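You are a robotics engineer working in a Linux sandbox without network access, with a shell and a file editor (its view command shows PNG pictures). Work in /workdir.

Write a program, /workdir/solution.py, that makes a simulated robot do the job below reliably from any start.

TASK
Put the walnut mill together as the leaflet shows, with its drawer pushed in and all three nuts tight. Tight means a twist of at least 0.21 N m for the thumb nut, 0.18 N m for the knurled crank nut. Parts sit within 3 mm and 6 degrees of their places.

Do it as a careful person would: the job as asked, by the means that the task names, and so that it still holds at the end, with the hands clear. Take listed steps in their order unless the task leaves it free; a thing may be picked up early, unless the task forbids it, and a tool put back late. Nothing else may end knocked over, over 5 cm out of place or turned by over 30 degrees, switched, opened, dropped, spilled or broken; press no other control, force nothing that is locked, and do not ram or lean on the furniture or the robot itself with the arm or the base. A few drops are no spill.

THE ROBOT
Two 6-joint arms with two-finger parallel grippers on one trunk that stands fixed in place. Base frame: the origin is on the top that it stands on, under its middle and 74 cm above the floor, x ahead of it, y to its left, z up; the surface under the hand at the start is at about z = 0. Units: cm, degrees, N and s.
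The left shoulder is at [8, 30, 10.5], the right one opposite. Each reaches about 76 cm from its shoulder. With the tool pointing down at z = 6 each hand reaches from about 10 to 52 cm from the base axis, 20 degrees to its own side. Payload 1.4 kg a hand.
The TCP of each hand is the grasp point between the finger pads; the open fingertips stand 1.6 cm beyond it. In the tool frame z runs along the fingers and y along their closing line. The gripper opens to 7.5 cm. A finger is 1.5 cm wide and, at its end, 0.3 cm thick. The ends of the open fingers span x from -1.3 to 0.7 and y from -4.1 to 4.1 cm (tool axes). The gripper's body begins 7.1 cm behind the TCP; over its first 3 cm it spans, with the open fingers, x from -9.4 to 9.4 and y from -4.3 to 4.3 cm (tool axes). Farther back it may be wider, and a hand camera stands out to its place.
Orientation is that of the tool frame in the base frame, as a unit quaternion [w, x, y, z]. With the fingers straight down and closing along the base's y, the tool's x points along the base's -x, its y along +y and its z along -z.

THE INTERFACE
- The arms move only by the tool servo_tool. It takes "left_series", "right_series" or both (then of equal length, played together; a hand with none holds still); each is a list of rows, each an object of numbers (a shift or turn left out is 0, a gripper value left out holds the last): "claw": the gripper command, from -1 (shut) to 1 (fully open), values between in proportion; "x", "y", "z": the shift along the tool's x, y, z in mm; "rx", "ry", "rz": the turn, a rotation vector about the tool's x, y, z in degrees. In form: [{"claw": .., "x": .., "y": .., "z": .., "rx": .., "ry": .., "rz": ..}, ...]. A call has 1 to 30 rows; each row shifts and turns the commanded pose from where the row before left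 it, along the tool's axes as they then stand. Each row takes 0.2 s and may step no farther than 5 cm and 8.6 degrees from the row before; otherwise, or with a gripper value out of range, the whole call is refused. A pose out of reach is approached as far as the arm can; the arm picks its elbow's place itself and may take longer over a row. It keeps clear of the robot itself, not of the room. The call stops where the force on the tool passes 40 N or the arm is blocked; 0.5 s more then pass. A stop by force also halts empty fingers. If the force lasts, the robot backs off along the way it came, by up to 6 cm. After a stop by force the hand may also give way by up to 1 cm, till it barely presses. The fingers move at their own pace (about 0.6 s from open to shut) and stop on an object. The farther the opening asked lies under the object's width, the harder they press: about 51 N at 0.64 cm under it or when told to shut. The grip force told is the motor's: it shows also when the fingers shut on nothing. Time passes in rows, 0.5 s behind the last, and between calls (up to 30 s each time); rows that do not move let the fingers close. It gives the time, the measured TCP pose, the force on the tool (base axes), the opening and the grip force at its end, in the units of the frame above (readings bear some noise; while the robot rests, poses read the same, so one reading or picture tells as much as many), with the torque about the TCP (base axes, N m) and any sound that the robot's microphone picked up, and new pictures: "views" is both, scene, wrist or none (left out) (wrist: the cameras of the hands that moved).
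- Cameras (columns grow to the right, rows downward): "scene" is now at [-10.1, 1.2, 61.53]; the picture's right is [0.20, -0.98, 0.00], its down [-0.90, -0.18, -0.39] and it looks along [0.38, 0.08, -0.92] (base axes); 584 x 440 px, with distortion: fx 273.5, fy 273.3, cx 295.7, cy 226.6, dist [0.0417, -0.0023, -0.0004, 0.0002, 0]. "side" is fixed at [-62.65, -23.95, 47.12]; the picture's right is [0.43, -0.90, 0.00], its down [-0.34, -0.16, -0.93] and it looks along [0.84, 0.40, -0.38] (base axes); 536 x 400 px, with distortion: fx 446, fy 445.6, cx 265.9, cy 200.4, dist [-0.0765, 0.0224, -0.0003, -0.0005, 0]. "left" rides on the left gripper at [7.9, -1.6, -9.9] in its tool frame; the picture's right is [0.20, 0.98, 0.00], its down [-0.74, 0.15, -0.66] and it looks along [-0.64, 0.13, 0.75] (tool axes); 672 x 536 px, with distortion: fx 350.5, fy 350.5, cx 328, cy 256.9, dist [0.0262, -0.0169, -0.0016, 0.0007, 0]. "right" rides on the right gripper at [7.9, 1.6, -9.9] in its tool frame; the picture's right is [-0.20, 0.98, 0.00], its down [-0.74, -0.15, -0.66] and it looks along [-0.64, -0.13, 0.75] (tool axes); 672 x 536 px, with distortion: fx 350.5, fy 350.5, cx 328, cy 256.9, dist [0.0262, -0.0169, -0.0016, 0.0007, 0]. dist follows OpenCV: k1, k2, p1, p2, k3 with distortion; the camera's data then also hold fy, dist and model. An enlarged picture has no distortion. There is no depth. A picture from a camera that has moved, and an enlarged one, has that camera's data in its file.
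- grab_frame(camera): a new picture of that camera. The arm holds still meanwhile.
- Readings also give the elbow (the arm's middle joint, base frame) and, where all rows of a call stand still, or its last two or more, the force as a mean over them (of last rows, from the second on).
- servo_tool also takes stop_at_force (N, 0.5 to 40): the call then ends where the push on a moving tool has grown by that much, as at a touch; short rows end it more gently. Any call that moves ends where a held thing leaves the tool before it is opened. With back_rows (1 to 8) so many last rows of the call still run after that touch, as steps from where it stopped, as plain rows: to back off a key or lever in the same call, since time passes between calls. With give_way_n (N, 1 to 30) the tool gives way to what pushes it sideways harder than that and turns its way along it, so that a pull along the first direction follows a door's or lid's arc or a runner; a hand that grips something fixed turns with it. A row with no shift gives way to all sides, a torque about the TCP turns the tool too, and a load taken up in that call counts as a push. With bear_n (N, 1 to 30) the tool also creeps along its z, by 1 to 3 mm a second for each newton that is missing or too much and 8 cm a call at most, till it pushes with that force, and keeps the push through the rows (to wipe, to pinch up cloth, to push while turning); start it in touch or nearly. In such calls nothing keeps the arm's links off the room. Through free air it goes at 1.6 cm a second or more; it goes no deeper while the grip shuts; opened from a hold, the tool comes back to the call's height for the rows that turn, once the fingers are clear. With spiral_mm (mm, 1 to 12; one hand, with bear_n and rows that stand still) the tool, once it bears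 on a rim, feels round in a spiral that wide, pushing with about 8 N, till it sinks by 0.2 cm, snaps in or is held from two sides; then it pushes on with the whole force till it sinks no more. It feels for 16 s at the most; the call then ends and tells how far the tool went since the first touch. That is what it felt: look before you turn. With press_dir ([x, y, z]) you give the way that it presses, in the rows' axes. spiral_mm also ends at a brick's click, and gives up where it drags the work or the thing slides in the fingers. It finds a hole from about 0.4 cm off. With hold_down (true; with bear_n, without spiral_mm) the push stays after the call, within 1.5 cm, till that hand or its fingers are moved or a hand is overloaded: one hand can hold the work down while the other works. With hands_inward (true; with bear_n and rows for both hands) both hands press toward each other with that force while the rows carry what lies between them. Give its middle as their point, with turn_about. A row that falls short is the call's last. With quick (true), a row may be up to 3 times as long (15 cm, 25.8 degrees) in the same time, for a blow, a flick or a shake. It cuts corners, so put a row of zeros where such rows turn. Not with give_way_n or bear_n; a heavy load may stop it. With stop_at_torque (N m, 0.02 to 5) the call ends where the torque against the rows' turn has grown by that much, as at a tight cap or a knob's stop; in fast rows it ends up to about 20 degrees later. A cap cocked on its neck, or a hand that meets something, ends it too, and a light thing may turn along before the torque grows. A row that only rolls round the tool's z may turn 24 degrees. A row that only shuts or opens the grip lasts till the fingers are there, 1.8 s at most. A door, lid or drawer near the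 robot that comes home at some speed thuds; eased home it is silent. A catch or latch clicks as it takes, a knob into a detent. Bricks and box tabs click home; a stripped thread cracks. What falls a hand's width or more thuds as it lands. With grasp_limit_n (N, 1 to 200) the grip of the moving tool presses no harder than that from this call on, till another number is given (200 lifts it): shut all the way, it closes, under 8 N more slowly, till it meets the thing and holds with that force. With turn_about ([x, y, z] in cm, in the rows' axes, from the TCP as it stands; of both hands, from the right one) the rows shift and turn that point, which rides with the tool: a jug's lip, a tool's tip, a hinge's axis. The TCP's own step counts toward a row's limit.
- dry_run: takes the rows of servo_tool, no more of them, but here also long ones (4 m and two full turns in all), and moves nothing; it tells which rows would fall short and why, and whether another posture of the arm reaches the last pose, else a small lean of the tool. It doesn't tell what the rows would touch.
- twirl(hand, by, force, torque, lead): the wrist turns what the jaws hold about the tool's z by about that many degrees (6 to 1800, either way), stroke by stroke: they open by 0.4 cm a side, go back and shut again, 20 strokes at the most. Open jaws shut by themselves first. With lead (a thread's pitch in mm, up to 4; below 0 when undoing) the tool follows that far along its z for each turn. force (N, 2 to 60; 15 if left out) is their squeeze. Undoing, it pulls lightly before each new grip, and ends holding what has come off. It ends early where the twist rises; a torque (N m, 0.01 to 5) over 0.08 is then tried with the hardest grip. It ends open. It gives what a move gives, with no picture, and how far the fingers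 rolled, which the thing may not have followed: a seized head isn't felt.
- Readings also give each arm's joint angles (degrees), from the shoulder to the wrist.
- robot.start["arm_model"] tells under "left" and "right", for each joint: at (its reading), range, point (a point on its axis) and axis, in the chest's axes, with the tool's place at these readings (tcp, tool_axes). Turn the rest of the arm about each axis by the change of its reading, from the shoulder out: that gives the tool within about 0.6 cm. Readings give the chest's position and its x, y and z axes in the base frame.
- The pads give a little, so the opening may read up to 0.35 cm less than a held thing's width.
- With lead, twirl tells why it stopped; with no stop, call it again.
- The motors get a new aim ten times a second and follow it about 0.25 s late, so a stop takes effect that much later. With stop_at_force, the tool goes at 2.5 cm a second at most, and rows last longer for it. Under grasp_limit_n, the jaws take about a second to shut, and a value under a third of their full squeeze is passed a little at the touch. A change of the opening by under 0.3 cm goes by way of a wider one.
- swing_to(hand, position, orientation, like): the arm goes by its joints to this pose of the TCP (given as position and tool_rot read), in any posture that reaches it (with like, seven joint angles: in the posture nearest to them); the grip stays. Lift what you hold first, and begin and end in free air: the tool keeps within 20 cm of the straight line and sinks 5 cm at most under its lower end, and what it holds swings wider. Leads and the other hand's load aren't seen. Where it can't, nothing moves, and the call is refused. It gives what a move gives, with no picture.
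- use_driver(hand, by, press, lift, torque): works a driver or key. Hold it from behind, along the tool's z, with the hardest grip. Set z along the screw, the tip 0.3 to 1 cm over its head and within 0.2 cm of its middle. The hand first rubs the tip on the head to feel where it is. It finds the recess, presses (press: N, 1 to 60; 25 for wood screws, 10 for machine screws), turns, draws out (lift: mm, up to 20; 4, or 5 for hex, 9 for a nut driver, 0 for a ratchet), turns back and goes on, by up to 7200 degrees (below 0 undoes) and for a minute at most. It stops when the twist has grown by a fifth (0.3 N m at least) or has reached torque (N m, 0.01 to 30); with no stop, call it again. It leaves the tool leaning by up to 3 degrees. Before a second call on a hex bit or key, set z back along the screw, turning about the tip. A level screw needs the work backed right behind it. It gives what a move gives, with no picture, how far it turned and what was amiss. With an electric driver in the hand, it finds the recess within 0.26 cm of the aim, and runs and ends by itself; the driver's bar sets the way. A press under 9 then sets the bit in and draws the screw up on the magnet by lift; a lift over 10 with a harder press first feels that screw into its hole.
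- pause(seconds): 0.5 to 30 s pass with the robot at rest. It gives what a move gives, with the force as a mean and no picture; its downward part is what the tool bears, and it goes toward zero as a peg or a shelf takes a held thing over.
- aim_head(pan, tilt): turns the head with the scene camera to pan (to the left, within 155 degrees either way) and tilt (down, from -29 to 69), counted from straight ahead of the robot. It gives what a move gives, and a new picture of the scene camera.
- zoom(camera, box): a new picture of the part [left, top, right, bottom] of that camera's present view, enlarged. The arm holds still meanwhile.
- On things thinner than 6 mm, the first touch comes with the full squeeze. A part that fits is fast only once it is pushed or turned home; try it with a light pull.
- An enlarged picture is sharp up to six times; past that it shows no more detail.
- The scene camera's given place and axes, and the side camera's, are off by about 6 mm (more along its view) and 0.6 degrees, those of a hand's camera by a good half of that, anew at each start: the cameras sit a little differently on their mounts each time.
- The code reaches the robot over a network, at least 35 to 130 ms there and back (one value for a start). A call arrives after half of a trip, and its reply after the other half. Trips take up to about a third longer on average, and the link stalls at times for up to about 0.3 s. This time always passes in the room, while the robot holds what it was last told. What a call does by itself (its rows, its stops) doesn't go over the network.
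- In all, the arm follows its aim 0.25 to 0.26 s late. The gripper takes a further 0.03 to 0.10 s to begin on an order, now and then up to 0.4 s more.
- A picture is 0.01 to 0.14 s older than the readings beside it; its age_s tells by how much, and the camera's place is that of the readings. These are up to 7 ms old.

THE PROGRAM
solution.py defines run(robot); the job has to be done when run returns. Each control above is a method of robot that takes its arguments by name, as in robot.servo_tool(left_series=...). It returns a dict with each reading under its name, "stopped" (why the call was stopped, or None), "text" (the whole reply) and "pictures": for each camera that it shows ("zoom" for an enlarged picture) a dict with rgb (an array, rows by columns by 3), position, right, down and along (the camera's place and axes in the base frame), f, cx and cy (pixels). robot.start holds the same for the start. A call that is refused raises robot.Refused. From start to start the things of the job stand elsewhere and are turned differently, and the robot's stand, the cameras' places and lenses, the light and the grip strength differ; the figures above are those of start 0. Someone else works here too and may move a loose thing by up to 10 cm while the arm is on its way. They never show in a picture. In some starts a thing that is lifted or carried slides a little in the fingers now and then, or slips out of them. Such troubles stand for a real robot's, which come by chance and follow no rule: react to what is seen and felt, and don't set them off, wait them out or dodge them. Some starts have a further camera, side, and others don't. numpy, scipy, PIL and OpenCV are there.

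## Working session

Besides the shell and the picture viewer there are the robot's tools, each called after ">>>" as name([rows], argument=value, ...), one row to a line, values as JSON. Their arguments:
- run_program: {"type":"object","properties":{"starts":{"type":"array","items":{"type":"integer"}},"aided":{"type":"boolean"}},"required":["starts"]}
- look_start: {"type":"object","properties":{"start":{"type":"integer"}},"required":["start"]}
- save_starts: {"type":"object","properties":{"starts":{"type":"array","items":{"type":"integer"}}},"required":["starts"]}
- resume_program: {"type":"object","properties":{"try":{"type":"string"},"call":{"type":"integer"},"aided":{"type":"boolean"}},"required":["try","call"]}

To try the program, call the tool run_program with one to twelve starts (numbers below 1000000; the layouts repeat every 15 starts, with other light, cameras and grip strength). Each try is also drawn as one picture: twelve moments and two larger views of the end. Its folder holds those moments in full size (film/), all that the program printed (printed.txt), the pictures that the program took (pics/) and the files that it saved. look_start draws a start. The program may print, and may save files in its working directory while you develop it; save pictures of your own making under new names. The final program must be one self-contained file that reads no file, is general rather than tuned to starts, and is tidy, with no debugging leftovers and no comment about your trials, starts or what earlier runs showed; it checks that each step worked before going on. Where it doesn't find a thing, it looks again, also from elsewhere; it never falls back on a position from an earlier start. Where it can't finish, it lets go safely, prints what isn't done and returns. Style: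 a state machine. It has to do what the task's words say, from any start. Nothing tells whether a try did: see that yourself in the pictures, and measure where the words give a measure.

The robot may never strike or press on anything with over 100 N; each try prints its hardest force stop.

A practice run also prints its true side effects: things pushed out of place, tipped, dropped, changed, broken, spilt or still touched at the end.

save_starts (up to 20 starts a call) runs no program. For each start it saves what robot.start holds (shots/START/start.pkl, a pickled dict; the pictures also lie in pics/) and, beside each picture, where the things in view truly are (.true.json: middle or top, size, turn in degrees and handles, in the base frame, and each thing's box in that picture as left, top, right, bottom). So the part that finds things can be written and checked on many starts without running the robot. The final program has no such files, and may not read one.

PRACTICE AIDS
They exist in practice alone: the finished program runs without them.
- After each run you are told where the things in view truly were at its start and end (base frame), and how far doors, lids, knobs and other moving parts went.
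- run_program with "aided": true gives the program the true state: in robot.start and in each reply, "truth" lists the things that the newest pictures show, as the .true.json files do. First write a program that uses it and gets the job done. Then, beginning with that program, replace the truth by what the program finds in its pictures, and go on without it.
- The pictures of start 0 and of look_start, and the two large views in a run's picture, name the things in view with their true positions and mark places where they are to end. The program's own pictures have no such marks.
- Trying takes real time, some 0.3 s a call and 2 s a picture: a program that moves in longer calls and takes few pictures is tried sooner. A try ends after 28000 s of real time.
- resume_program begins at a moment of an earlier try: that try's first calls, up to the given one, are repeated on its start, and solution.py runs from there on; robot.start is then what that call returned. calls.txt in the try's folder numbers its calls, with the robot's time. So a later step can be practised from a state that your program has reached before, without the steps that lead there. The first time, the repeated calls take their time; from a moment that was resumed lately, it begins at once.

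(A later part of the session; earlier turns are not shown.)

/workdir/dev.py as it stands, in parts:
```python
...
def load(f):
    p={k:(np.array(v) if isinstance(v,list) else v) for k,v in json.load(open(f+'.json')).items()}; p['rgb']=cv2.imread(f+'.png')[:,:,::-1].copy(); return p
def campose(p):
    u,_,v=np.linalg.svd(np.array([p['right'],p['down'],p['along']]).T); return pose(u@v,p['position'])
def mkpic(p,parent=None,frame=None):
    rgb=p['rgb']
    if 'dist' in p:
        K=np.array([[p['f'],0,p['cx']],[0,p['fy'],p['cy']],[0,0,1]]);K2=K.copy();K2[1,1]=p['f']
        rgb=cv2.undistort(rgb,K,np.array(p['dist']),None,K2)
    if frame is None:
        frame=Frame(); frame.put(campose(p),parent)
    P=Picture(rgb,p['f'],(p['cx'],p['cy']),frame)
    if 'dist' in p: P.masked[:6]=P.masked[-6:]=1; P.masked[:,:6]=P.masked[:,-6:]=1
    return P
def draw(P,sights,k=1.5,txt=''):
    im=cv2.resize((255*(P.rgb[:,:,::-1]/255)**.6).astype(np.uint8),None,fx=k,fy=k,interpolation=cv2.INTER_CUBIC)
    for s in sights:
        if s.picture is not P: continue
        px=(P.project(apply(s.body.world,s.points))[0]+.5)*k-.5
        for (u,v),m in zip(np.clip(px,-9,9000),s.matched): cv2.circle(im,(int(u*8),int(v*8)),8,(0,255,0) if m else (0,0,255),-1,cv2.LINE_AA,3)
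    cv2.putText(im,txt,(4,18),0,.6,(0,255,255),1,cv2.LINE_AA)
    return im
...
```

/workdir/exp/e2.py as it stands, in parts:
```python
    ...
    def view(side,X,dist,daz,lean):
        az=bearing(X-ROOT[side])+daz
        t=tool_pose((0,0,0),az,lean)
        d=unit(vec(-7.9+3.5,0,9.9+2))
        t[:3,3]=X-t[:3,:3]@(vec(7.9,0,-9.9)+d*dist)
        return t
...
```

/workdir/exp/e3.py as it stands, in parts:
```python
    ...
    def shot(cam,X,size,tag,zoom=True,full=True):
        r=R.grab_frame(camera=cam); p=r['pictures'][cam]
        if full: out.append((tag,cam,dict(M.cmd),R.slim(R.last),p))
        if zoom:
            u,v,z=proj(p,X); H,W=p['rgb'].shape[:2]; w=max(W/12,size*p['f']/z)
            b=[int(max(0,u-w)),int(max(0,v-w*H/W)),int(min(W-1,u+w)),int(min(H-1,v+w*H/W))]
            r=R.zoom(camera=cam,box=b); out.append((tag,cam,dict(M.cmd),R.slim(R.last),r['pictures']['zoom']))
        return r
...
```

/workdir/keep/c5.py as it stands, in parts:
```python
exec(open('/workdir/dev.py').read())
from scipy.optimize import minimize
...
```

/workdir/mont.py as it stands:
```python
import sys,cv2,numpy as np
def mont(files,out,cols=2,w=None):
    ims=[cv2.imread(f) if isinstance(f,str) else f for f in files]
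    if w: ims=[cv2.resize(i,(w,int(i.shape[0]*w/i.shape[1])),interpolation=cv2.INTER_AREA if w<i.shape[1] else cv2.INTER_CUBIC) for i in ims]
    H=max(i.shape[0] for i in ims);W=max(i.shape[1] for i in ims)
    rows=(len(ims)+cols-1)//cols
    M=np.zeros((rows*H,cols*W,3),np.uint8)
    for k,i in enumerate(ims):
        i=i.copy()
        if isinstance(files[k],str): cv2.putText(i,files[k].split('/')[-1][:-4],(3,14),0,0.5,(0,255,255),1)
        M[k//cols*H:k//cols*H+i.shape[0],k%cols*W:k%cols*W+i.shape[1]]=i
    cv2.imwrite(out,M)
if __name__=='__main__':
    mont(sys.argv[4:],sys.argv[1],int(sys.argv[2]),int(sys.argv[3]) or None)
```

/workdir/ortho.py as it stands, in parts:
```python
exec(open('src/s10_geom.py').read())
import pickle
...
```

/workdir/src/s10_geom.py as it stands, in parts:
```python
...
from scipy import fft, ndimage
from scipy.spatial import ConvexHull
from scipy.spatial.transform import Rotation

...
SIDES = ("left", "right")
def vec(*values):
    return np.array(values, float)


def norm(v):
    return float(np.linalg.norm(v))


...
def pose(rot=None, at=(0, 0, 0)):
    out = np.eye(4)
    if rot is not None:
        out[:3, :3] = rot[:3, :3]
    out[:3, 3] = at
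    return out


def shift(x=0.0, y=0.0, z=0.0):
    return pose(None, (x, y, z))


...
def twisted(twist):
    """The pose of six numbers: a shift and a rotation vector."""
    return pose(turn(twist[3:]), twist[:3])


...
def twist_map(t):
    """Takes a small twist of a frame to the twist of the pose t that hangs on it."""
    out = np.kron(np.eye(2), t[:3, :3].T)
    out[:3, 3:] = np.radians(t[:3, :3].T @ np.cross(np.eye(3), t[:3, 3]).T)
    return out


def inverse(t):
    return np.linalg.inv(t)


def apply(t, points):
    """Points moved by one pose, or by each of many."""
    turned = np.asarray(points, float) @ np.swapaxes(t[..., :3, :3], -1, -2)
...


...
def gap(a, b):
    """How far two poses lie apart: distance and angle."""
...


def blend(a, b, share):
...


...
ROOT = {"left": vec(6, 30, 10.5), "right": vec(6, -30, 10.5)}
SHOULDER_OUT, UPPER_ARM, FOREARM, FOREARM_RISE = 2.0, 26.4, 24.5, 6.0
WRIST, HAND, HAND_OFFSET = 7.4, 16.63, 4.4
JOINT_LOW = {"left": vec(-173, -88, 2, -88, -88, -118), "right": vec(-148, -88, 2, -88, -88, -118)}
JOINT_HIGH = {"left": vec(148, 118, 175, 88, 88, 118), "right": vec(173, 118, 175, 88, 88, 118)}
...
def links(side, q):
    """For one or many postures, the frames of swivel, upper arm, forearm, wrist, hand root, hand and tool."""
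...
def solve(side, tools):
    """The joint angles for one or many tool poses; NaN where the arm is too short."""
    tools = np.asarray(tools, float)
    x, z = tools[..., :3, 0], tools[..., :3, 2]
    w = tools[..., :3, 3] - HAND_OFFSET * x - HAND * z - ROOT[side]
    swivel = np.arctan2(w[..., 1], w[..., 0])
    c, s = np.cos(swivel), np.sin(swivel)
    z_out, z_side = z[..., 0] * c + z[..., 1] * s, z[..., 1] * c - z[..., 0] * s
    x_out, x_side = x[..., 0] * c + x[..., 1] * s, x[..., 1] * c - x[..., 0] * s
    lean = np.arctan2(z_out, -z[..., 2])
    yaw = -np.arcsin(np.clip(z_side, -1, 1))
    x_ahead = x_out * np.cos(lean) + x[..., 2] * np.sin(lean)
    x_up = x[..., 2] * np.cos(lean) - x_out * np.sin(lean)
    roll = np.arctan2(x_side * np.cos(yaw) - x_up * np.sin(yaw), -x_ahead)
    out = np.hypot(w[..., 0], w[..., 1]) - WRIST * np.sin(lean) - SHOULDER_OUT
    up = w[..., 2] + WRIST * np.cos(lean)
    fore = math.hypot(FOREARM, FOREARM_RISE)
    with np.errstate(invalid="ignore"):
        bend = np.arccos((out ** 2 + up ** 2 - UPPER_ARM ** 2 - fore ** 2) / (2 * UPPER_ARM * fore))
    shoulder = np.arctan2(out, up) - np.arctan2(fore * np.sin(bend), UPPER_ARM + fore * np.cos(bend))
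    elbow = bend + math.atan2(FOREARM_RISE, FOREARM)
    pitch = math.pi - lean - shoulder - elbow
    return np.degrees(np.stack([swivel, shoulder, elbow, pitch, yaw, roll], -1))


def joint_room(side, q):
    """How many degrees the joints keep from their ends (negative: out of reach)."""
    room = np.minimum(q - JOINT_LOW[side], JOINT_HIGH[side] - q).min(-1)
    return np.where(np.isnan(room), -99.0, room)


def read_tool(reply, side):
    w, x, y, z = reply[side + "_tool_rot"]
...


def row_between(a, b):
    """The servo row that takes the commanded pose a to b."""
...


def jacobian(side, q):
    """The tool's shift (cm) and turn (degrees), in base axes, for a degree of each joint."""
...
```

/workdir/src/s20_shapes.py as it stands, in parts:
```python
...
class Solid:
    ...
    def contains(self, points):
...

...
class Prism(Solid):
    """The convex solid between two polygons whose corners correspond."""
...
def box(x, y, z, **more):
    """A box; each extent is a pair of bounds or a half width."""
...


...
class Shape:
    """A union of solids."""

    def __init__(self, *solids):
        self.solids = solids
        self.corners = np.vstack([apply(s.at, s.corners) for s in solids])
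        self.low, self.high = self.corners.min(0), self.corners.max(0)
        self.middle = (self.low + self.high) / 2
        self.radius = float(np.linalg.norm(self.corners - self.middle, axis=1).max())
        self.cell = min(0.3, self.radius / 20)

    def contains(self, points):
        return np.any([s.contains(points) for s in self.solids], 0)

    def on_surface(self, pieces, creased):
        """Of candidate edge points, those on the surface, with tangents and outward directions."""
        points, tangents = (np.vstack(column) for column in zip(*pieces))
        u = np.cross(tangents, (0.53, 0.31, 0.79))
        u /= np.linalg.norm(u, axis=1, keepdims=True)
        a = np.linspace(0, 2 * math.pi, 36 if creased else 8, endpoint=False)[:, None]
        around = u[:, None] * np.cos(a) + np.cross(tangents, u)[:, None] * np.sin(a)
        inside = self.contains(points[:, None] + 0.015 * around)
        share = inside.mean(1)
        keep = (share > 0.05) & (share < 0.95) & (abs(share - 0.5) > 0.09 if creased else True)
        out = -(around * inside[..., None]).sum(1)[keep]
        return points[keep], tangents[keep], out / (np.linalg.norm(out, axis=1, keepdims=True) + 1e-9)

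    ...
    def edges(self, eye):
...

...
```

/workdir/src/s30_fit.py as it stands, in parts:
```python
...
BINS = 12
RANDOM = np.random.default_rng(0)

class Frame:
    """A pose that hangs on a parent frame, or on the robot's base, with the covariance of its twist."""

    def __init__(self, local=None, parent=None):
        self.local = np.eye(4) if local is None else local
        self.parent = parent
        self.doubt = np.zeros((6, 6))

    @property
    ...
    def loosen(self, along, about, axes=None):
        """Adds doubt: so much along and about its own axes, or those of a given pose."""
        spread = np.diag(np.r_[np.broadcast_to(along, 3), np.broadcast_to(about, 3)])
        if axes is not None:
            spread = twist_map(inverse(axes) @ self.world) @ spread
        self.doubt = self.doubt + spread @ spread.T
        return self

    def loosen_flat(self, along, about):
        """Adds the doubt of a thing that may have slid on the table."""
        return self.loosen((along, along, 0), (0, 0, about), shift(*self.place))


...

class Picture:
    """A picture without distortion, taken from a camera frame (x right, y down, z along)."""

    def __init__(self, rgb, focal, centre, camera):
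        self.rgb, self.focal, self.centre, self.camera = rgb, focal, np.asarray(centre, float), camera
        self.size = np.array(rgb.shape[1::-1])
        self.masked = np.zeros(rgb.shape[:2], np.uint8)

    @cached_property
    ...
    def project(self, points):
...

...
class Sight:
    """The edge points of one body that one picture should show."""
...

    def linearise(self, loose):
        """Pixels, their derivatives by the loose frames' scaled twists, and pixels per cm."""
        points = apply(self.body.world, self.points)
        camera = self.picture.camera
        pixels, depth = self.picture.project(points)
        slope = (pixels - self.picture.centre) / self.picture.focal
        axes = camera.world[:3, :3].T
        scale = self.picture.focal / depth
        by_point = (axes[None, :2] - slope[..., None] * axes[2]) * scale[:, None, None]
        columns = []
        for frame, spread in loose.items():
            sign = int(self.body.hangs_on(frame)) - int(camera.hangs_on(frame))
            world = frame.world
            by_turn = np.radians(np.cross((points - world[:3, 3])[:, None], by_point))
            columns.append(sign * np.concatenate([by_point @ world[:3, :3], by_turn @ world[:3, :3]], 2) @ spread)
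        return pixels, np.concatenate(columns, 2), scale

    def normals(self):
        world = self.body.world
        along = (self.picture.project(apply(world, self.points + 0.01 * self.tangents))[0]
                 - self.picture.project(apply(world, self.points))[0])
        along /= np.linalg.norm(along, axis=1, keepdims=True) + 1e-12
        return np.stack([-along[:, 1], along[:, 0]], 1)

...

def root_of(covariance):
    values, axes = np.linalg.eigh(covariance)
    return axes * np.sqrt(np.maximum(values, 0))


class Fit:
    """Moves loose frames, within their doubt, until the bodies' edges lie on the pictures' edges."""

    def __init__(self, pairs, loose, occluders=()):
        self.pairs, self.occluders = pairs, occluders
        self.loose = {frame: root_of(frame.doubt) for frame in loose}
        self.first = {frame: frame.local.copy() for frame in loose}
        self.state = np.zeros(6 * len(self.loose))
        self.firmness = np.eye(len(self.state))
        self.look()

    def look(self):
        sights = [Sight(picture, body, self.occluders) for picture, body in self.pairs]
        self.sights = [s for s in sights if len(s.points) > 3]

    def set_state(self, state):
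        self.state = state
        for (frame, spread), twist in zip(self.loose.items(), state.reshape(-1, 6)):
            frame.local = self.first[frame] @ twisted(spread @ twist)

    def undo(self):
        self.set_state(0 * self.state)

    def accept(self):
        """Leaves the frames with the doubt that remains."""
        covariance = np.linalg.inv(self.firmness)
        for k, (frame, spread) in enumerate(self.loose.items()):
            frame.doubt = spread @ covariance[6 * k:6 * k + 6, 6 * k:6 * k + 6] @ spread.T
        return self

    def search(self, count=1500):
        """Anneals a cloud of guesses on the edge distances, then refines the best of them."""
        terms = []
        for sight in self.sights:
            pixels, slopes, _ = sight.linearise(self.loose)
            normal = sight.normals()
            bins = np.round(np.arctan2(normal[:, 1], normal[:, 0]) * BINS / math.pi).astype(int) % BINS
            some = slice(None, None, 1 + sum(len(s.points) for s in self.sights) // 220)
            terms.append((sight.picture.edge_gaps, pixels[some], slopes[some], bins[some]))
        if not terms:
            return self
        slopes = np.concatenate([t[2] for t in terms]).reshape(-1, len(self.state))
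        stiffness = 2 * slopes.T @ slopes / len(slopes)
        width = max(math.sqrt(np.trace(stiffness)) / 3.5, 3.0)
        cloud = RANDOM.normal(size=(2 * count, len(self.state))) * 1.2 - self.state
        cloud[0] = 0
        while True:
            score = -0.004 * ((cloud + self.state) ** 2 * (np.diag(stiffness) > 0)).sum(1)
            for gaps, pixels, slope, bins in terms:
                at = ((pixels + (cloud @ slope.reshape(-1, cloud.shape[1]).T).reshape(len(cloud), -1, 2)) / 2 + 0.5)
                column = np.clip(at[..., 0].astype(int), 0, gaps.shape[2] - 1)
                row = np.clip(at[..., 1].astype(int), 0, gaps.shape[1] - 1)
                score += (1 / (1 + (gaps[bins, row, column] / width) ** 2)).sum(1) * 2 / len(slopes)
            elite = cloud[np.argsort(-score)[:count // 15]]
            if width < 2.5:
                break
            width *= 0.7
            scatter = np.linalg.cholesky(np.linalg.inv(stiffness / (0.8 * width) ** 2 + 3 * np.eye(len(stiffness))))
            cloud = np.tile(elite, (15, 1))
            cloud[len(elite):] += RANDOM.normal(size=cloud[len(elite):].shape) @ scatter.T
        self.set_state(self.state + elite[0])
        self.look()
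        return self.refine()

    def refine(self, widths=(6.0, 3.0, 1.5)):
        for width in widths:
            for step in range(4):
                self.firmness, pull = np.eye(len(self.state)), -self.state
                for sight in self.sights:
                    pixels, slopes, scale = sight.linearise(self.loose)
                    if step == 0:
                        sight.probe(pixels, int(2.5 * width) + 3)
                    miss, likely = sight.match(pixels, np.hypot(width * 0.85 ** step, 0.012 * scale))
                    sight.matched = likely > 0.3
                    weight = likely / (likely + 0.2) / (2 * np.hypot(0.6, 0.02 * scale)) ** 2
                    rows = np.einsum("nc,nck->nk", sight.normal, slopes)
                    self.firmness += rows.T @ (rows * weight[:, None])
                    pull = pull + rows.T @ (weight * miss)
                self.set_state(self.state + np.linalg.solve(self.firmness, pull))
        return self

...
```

View /tmp/a.png

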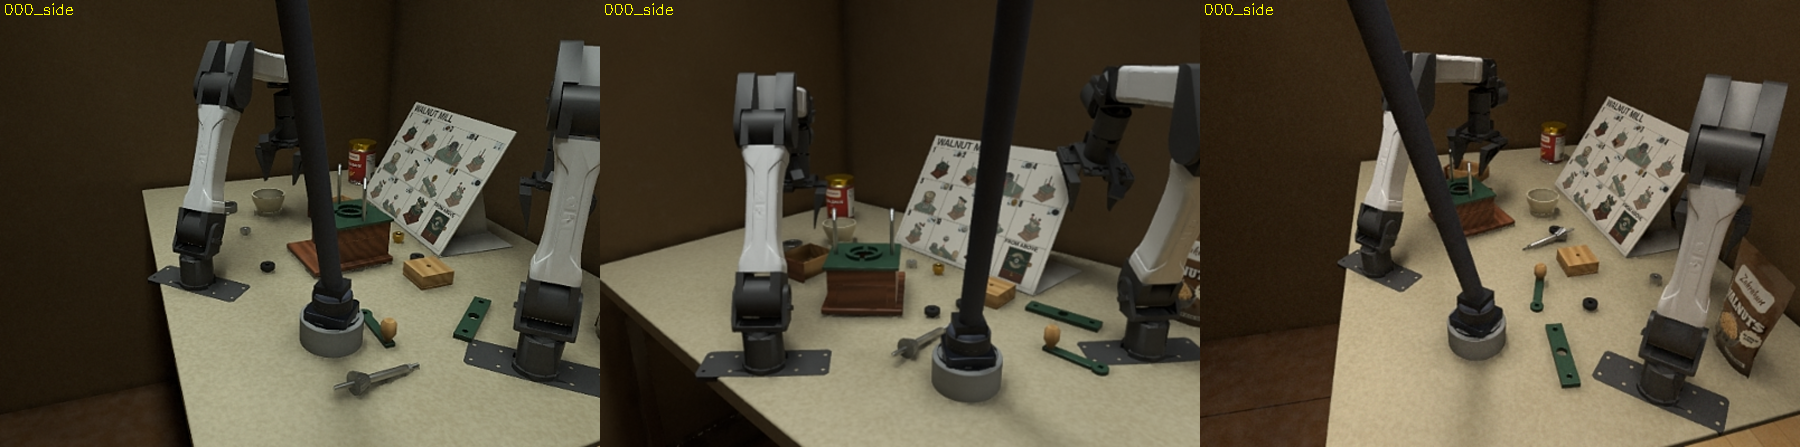

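```bash
cd /workdir && python3 - <<'EOF'
p='src/s10_geom.py'; s=open(p).read()
s=s.replace('''    with np.errstate(invalid="ignore"):
        bend = np.arccos((out ** 2 + up ** 2 - UPPER_ARM ** 2 - fore ** 2) / (2 * UPPER_ARM * fore))
''','''    bend = np.arccos(np.clip((out ** 2 + up ** 2 - UPPER_ARM ** 2 - fore ** 2) / (2 * UPPER_ARM * fore), -1, 1))
''').replace('"""The joint angles for one or many tool poses; NaN where the arm is too short."""','"""The joint angles for one or many tool poses; where the arm is too short, the elbow is past its end."""')
s=s.replace("-88, 2, -88","-88, 16, -88").replace('''    room = np.minimum(q - JOINT_LOW[side], JOINT_HIGH[side] - q).min(-1)
    return np.where(np.isnan(room), -99.0, room)
''','''    return np.minimum(q - JOINT_LOW[side], JOINT_HIGH[side] - q).min(-1)
''')
open(p,'w').write(s)

p='src/s20_shapes.py'; s=open(p).read()
s=s.replace('''    """A union of solids."""

    def __init__(self, *solids):
        self.solids = solids
''','''    """A union of solids. Edges within the vague solids are not looked for."""

    def __init__(self, *solids, vague=()):
        self.solids, self.vague = solids, vague
''').replace('''        out = -(around * inside''','''        for solid in self.vague:
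            keep &= ~solid.contains(points)
        out = -(around * inside''')
s+='''

class Balls:
    """A rough shape of spheres."""

    def __init__(self, centres, radii):
        self.centres, self.radii = centres, radii

    def blocks(self, points, eye):
        offsets = self.centres - eye
        apart = np.linalg.norm(offsets, axis=1) > self.radii + 2
        length = np.linalg.norm(points - eye, axis=1, keepdims=True)
        along = (points - eye) / length @ offsets[apart].T
        aside = (offsets[apart] ** 2).sum(1) - along ** 2
        return ((aside < self.radii[apart] ** 2) & (along > 0) & (along < length)).any(1)

    def distance(self, points):
        return (cdist(points, self.centres) - self.radii).min(1)
'''
open(p,'w').write(s)
p='src/s10_geom.py'; s=open(p).read()
s=s.replace("from scipy.spatial.transform","from scipy.spatial.distance import cdist\nfrom scipy.spatial.transform").replace("from scipy.spatial import Con","from scipy.sparse.csgraph import dijkstra\nfrom scipy.spatial import Con")
open(p,'w').write(s)

p='src/s30_fit.py'; s=open(p).read()
a=s.index('class Frame:'); b=s.index('class Picture:')
s=s[:a]+s[b:]
a=s.index('    def linearise'); b=s.index('    def normals')
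s=s[:a]+'''    def linearise(self, loose):
        """Pixels, their derivatives by the fit's state, and pixels per cm."""
        points = apply(self.body.world, self.points)
        camera = self.picture.camera
        pixels, depth = self.picture.project(points)
        slope = (pixels - self.picture.centre) / self.picture.focal
        axes = camera.world[:3, :3].T
        scale = self.picture.focal / depth
        by_point = (axes[None, :2] - slope[..., None] * axes[2]) * scale[:, None, None]
        by_twist = np.concatenate([by_point, np.radians(np.cross(points[:, None], by_point))], 2)
        twists = sum((self.body.hangs_on(frame) - camera.hangs_on(frame)) * twist_map(inverse(frame.world)) @ spread
                     for frame, spread in loose.items())
        return pixels, by_twist @ twists, scale

'''+s[b:]
a=s.index('def root_of'); b=s.index('    def refine')
s=s[:a]+'''class Fit:
    """Moves the frames, within their doubt, until the bodies' edges lie on the pictures' edges."""

    def __init__(self, pairs, occluders=()):
        self.pairs, self.occluders = pairs, occluders
        self.belief = pairs[0][1].belief
        frames = [f for f in self.belief.slots if any(b.hangs_on(f) != p.camera.hangs_on(f) for p, b in pairs)]
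        spread, self.gain = self.belief.freedom(frames)
        self.loose = dict(zip(frames, spread.reshape(len(frames), 6, -1)))
        self.first = {frame: frame.local.copy() for frame in frames}
        self.state = np.zeros(spread.shape[1])
        self.firmness = np.eye(len(self.state))
        self.look()

    def look(self):
        sights = [Sight(picture, body, self.occluders) for picture, body in self.pairs]
        self.sights = [s for s in sights if len(s.points) > 3]

    def set_state(self, state):
        self.state = state
        for frame, spread in self.loose.items():
            frame.local = self.first[frame] @ twisted(spread @ state)

    def undo(self):
        for frame in self.loose:
            frame.local = self.first[frame]
        return self

    def accept(self):
        self.undo()
        self.belief.update(self.gain, self.state, np.linalg.inv(self.firmness))
        return self

    def search(self, count=1500):
        """Anneals a cloud of guesses on the edge distances, then refines the best of them."""
        terms = []
        for sight in self.sights:
            pixels, slopes, _ = sight.linearise(self.loose)
            normal = sight.normals()
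            bins = np.round(np.arctan2(normal[:, 1], normal[:, 0]) * BINS / math.pi).astype(int) % BINS
            some = slice(None, None, 1 + sum(len(s.points) for s in self.sights) // 260)
            terms.append((sight.picture.edge_gaps, pixels[some], slopes[some], bins[some]))
        if not terms:
            return self
        slopes = np.concatenate([t[2] for t in terms]).reshape(-1, len(self.state))
        stiffness, axes = np.linalg.eigh(2 * slopes.T @ slopes / len(slopes))
        axes, stiffness = axes[:, stiffness > 1], stiffness[stiffness > 1]
        width = max(math.sqrt(stiffness.sum()) / 3.5, 3.0)
        here = self.state @ axes
        cloud = RANDOM.normal(size=(2 * count, len(stiffness))) * 1.2 - here
        cloud[0] = 0
        while len(stiffness):
            score = -0.004 * ((cloud + here) ** 2).sum(1)
            for gaps, pixels, slope, bins in terms:
                shifts = cloud @ (slope @ axes).reshape(-1, len(stiffness)).T
                at = (pixels + shifts.reshape(len(cloud), -1, 2)) / 2 + 0.5
                column = np.clip(at[..., 0].astype(int), 0, gaps.shape[2] - 1)
                row = np.clip(at[..., 1].astype(int), 0, gaps.shape[1] - 1)
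                score += (1 / (1 + (gaps[bins, row, column] / width) ** 2)).sum(1) * 2 / len(slopes)
            cloud = np.tile(cloud[np.argsort(-score)[:count // 15]], (15, 1))
            if width < 2.5:
                break
            width *= 0.7
            scatter = RANDOM.normal(size=cloud.shape) / np.sqrt(stiffness / (0.8 * width) ** 2 + 3)
            cloud[count // 15:] += scatter[count // 15:]
        self.set_state(self.state + axes @ cloud[0])
        self.look()
        return self.refine()

'''+s[b:]
open(p,'w').write(s)
EOF
cat > src/s28_frames.py <<'EOF'


# ----------------------------------------------------------------------------
# Where things are: a tree of frames, estimated together by one Kalman filter.
# ----------------------------------------------------------------------------


class Belief:
    """The joint covariance of all frames that are in doubt."""

    def __init__(self):
        self.slots = {}
        self.covariance = np.zeros((0, 0))

    def widen(self, frame, covariance):
        if frame not in self.slots:
            self.slots[frame] = slice(len(self.covariance), len(self.covariance) + len(covariance))
            self.covariance = np.pad(self.covariance, (0, len(covariance)))
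        self.covariance[self.slots[frame], self.slots[frame]] += covariance

    def fade(self, frame, keep):
        if frame in self.slots:
            self.covariance[:, self.slots[frame]] *= keep
            self.covariance.T[:, self.slots[frame]] *= keep

    def freedom(self, frames):
        """How the frames' twists, and all estimates with them, follow from independent unit errors."""
        choice = np.zeros((6 * len(frames), len(self.covariance)))
        for k, frame in enumerate(frames):
            choice[6 * k:6 * k + 6, self.slots[frame]] = frame.basis
        values, axes = np.linalg.eigh(choice @ self.covariance @ choice.T)
        axes, sizes = axes[:, values > 1e-8], np.sqrt(values[values > 1e-8])
        return axes * sizes, self.covariance @ choice.T @ axes / sizes

    def update(self, gain, state, covariance):
        for frame, slot in self.slots.items():
            frame.nudge(gain[slot] @ state)
        self.covariance += gain @ (covariance - np.eye(len(state))) @ gain.T
        self.covariance = (self.covariance + self.covariance.T) / 2


class Frame:
    """A pose that hangs on a parent frame. The one without a parent is the robot's base."""

    basis = np.eye(6)

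    def __init__(self, parent=None, local=None):
        self.parent, self.local = parent, np.eye(4) if local is None else local
        self.belief = Belief() if parent is None else parent.belief

    @property
    def world(self):
        return self.local if self.parent is None else self.parent.world @ self.local

    @property
    def place(self):
        return self.world[:3, 3].copy()

    def within(self, other):
        return inverse(other.world) @ self.world

    def hangs_on(self, other):
        return self is other or (self.parent is not None and self.parent.hangs_on(other))

    def nudge(self, change):
        self.local = self.local @ twisted(change)

    def put(self, parent, world=None):
        """Hangs it on a parent, where it is or at a new pose, free of doubt."""
        self.local = inverse(parent.world) @ (self.world if world is None else world)
        self.parent = parent
        self.belief.fade(self, 0.0)
        return self

    def loosen(self, along, about, axes=None):
        """Adds doubt: so much along and about its own axes, or those of a given pose."""
        spread = np.diag(np.r_[np.broadcast_to(along, 3), np.broadcast_to(about, 3)])
        if axes is not None:
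            spread = twist_map(inverse(axes) @ self.world) @ spread
        self.belief.widen(self, spread @ spread.T)
        return self

    def loosen_flat(self, along, about):
        """Adds the doubt of a thing that may have slid on the table."""
        return self.loosen((along, along, 0), (0, 0, about), shift(*self.place))


class Body(Frame):
    def __init__(self, shape, parent, local=None):
        super().__init__(parent, local)
        self.shape = shape

    @property
    def middle(self):
        return apply(self.world, self.shape.middle)

    @property
    def corners(self):
        return apply(self.world, self.shape.corners)

    def distance(self, points):
        return self.shape.distance(apply(inverse(self.world), points))


class Hand(Frame):
    """The true tool pose: the motors' reading, corrected by what the pictures have taught about the arm.

    The errors are a passing twist, the misplacement of the stand and of each link, and each joint's offset and sag.
    """

    PASSING = np.repeat((0.06, 0.15), 3)
    LASTING = np.concatenate([np.repeat((0.7, 0.8) + 6 * (0.3, 0.3), 3), np.repeat((1.4, 1.0), 6)])

    def __init__(self, side, base, reading):
        super().__init__(base, reading)
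        self.side, self.reading = side, reading
        self.errors = np.zeros(6 + len(self.LASTING))
        self.belief.widen(self, np.diag(np.r_[self.PASSING, self.LASTING] ** 2))
        self.read(reading)

    def slopes(self, reading):
        q = solve(self.side, reading)
        *frames, tool = links(self.side, q)
        by_joint = jacobian(self.side, q)
        own = np.kron(np.eye(2), tool[:3, :3].T) @ by_joint
        by_link = [twist_map(inverse(frame) @ tool) for frame in (shift(*ROOT[self.side]), *frames)]
        return np.hstack([np.eye(6), *by_link, own, own * by_joint[2] / 0.35])

    def read(self, reading):
        distance, angle = gap(self.reading, reading)
        keep = np.ones(len(self.errors))
        keep[:6] = 0.95 * math.exp(-distance / 25 - angle / 60)
        self.errors *= keep
        self.belief.fade(self, keep)
        self.belief.widen(self, np.diag((1 - keep ** 2) * np.r_[self.PASSING, self.LASTING] ** 2))
        self.reading, self.basis = reading, self.slopes(reading)
        self.nudge(0.0)

    def nudge(self, change):
        self.errors += change
        self.local = self.reading @ twisted(self.basis @ self.errors)

    def shake(self, along, about):
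        """Adds passing doubt."""
        self.belief.widen(self, np.diag(np.r_[np.repeat((along, about), 3), 0 * self.LASTING] ** 2))

    def reading_for(self, true):
        reading = true @ inverse(twisted(self.basis @ self.errors))
        for _ in range(2):
            reading = true @ inverse(twisted(self.slopes(reading) @ self.errors))
        return reading
EOF
cat > src/s40_arm.py <<'EOF'


# ----------------------------------------------------------------------------
# The robot: its cameras, and its arms with their rough shapes.
# ----------------------------------------------------------------------------

FULL_OPENING = 7.5
PAD = vec(-0.25, 0, 1.05)
# A finger's sections: z, its x at the straight and the sloping edge, its y at the inner and the outer face.
FINGER_SECTIONS = np.array([(-6.3, 0.43, -7.5, 0.43, 2.97), (-0.96, 0.46, -3.09, 0.07, 0.75), (1.6, 0.46, -0.7, 0, 0.28)])


def finger_shape(sign):
    rims = [[(x0, sign * y0, z), (x1, sign * y0, z), (x1, sign * y1, z), (x0, sign * y1, z)]
            for z, x0, x1, y0, y1 in FINGER_SECTIONS]
    return Shape(Prism(*rims[:2]), Prism(*rims[1:]), vague=[box(9, 9, (-9, -4.6)), box((-9, -4.5), 9, 9)])


def finger_balls():
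    """Points on both shut fingers, each with the room it should keep: x, y, z, radius, side."""
    out = []
    for z, count in ((1.6, 3), (0.9, 3), (0.1, 4), (-0.96, 4), (-2.1, 5), (-3.4, 5), (-4.8, 5), (-6.3, 5)):
        x0, x1, y0, y1 = (np.interp(z, FINGER_SECTIONS[:, 0], column) for column in FINGER_SECTIONS.T[1:])
        out += [(x, sign * y, z, 0.09 * (1.6 - z), sign)
                for x in np.linspace(x0, x1, count) for y in (y0, y1) for sign in (1, -1)]
    return np.array(out)


def ball_rows(*rows):
    """Spheres in rows of (link, first centre, last centre, radius, count): x, y, z, radius, link."""
    return np.array([(*centre, radius, link) for link, first, last, radius, count in rows
                     for centre in np.linspace(first, last, count)])


def arm_balls(side):
    lens = vec(8.6, -1.7 if side == "left" else 1.7, -10.8)
    return ball_rows(
        (0, (0, 0, -7.5), (1.5, 0, 0.5), 4.9, 3), (1, (0, 0, 5), (0, 0, 18), 3.9, 5),
        (1, (0, 0, 22), (0, 0, 26.4), 4.9, 2), (2, (5, 0, 5), (7, 0, 6), 4.4, 2), (2, (11, 0, 6), (19, 0, 6), 3.0, 4),
        (3, (0, 0, 0), (0, 0, 0), 4.6, 1), (3, (3, 0, -3.5), (6.5, 0, -7.4), 3.7, 3), (4, (0, 0, 0), (3, 0, 0), 3.5, 2),
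        (5, (0, 0, -2), (0, 0, -6), 3.4, 3),
        *[(6, (x, -4.2, -8.2), (x, 4.2, -8.2), 1.6, 5) for x in (-8.3, -5.6, -2.9, -0.2)],
        (6, (-0.5, 0, -11), lens - (2.5, 0, 0), 1.2, 4), (6, lens, lens, 2.2, 1))


FINGERS = {sign: finger_shape(sign) for sign in (1, -1)}
FINGER_BALLS = finger_balls()
ARM_BALLS = {side: arm_balls(side) for side in SIDES}
POLE_BALLS = ball_rows((0, (0, 0, 1), (0, 0, 4), 5.6, 2), (0, (0, 0, 8.5), (0, 0, 8.5), 4.2, 1),
                       (0, (0, 0, 11), (-11.5, 0, 53), 2.3, 17))


def ball_centres(side, q):
    """The arm's spheres in one or many postures."""
    balls = ARM_BALLS[side]
    return np.concatenate([apply(frame, balls[balls[:, 4] == k, :3]) for k, frame in enumerate(links(side, q))], -2)


def camera_pose(shot):
    u, _, v = np.linalg.svd(np.array([shot["right"], shot["down"], shot["along"]], float).T)
    return pose(u @ v, shot["position"])


class Camera(Frame):
    def __init__(self, robot, name, mount, local):
        super().__init__(mount, local)
        self.robot, self.name = robot, name
        self.view = self.develop(robot.start["pictures"][name])

    def develop(self, shot):
        rgb, centre = np.asarray(shot["rgb"]), (shot["cx"], shot["cy"])
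        if "dist" not in shot:
            return Picture(rgb, shot["f"], centre, self)
        lens, ideal = (np.array([[shot["f"], 0, centre[0]], [0, f, centre[1]], [0, 0, 1]]) for f in (shot["fy"], shot["f"]))
        rgb, filled = (cv2.undistort(image, lens, np.array(shot["dist"], float), None, ideal)
                       for image in (rgb, np.full(rgb.shape[:2], 255, np.uint8)))
        picture = Picture(rgb, shot["f"], centre, self)
        picture.masked = cv2.dilate((filled < 255).astype(np.uint8), np.ones((9, 9), np.uint8))
        return picture

    def whole(self):
        return self.develop(self.robot.grab_frame(camera=self.name)["pictures"][self.name])

    def enlarged(self, low, high):
        part = [int(v) for v in (*np.maximum(low, 0), *np.minimum(high, self.view.size))]
        return self.develop(self.robot.zoom(camera=self.name, box=part)["pictures"]["zoom"])

    def close_up(self, point, radius):
        """An enlarged picture of a ball around a point, or the whole view if that is as good."""
        pixel, depth = self.view.project(point)
        size = self.view.size
        half = size * max(radius * self.view.focal / depth / size[1], 1 / 12)
        if half[0] > 0.42 * size[0]:
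            return self.whole()
        middle = np.clip(pixel, half, size - half)
        return self.enlarged(middle - half, middle + half)


class Arm:
    """One arm. Its poses are true ones; aim is the pose that the motors were last told."""

    def __init__(self, robot, side, base):
        self.robot, self.side = robot, side
        self.aim = read_tool(robot.start, side)
        self.hand = Hand(side, base, self.aim)
        self.camera = Camera(robot, side, self.hand, inverse(self.aim) @ camera_pose(robot.start["pictures"][side]))
        self.camera.loosen((0.2, 0.2, 0.4), 0.25)
        self.fingers = {sign: Body(shape, self.hand) for sign, shape in FINGERS.items()}
        self.bulk = Body(None, base)
        self.held = None
        self.note(robot.start)

    def note(self, reply):
        self.reply = reply
        self.hand.read(read_tool(reply, self.side))
        self.width = reply[self.side + "_gripper_width"]
        for sign, finger in self.fingers.items():
            finger.local = shift(y=sign * self.width / 2)
        self.bulk.shape = Balls(ball_centres(self.side, self.posture), ARM_BALLS[self.side][:, 3])

    @property
    def posture(self):
        return solve(self.side, self.hand.world)

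    @property
    def pad(self):
        return apply(self.hand.world, PAD)

    @property
    def lag(self):
        """How far the pads stay off their aim; contact shows in it, as the joints are soft."""
        return apply(self.hand.reading, PAD) - apply(self.aim, PAD)

    def send(self, aims, openings=(), **options):
        """Plays one row for each aim, with the opening of the same number. Tells whether it went through."""
        rows = [row_between(a, b) for a, b in zip([self.aim, *aims], aims)]
        for row, opening in zip(rows, openings):
            if opening is not None:
                row["claw"] = float(np.clip(2 * opening / FULL_OPENING - 1, -1, 1))
        for first in range(0, len(rows), 30):
            self.note(self.robot.servo_tool(**{self.side + "_series": rows[first:first + 30]}, **options))
            self.aim = aims[first:first + 30][-1]
            if self.reply["stopped"] or "short" in self.reply["text"]:
                self.aim = self.hand.reading
                return False
        return True

    def aims_along(self, poses, step=4.0):
        aims = [self.aim]
        for goal in map(self.hand.reading_for, poses):
            start = aims[-1]
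            distance, angle = gap(start, goal)
            count = max(1, math.ceil(max(distance / step, angle / 8.0)))
            aims += [blend(start, goal, (k + 1) / count) for k in range(count)]
        return aims[1:]

    def press(self, *poses, step=0.25, **options):
        """Moves through poses where the hand or its load may touch something."""
        return self.send(self.aims_along(poses, step), **options)

    def move(self, *poses, step=1.5, **options):
        """Moves through poses in free air and eases out. Tells whether it arrived."""
        aims = self.aims_along(poses, step)
        before = aims[-2] if len(aims) > 1 else self.aim
        if gap(before, aims[-1])[0] > 0.4:
            aims[-1:-1] = [blend(before, aims[-1], share) for share in (0.6, 0.9)]
        arrived = self.send(aims, **options) and norm(self.lag) < (1.6 if self.held else 0.7)
        if arrived:
            self.aim = self.hand.reading
        return arrived

    def open(self, opening):
        self.send([self.aim], [opening])

    def shut(self, force=200):
        self.send([self.aim] * 2, [0.0], grasp_limit_n=force)
EOF
python3 - <<'EOF'
s=open('/workdir/dev.py').read()
s=s.replace("frame=Frame(); frame.put(campose(p),parent)","frame=Frame(parent).put(parent,campose(p))")
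s+='''
class FakeRobot:
    def __init__(s,start): s.start=start
def draw_balls(im,P,c,r,k=1,col=(0,255,255)):
    px,d=P.project(c)
    for p,dd,rr in zip(px,d,r):
        if dd>rr+1 and abs(p).max()<5000: cv2.circle(im,(int(p[0]*k),int(p[1]*k)),int(k*rr*P.focal/dd),col,1,cv2.LINE_AA)
'''
open('/workdir/dev.py','w').write(s)
EOF
cat > /tmp/t.py <<'EOF'
exec(open('/workdir/dev.py').read())
ims=[]
for n,c in ((10,'side'),(14,'side'),(13,'side'),(3,'side'),(14,'scene'),(2,'scene')):
    R=FakeRobot(pickle.load(open(f'shots/{n}/start.pkl','rb'))); W=Frame()
    A=[Arm(R,s,W) for s in SIDES]; C=Camera(R,c,W,camera_pose(R.start['pictures'][c])); k=620/C.view.size[0]; im=draw(C.view,[],k)
    for a in A: draw_balls(im,C.view,a.bulk.shape.centres,a.bulk.shape.radii,k)
    draw_balls(im,C.view,POLE_BALLS[:,:3],POLE_BALLS[:,3],k,(0,0,255)); ims.append(im)
mont(ims,'/tmp/a.png',3)
print([np.round(pickle.load(open(f'shots/{n}/start.pkl','rb'))['pictures']['scene']['position']).tolist() for n in range(15)])
EOF
python3 /tmp/t.py
```

```text
[[-10.0, 1.0, 62.0], [-9.0, 1.0, 63.0], [-9.0, -1.0, 62.0], [-10.0, 1.0, 62.0], [-9.0, 1.0, 62.0], [-9.0, 0.0, 63.0], [-8.0, 0.0, 63.0], [-9.0, 1.0, 62.0], [-9.0, 3.0, 63.0], [-10.0, 1.0, 62.0], [-9.0, 1.0, 63.0], [-9.0, -0.0, 63.0], [-9.0, 1.0, 63.0], [-9.0, 3.0, 63.0], [-9.0, 3.0, 64.0]]
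```

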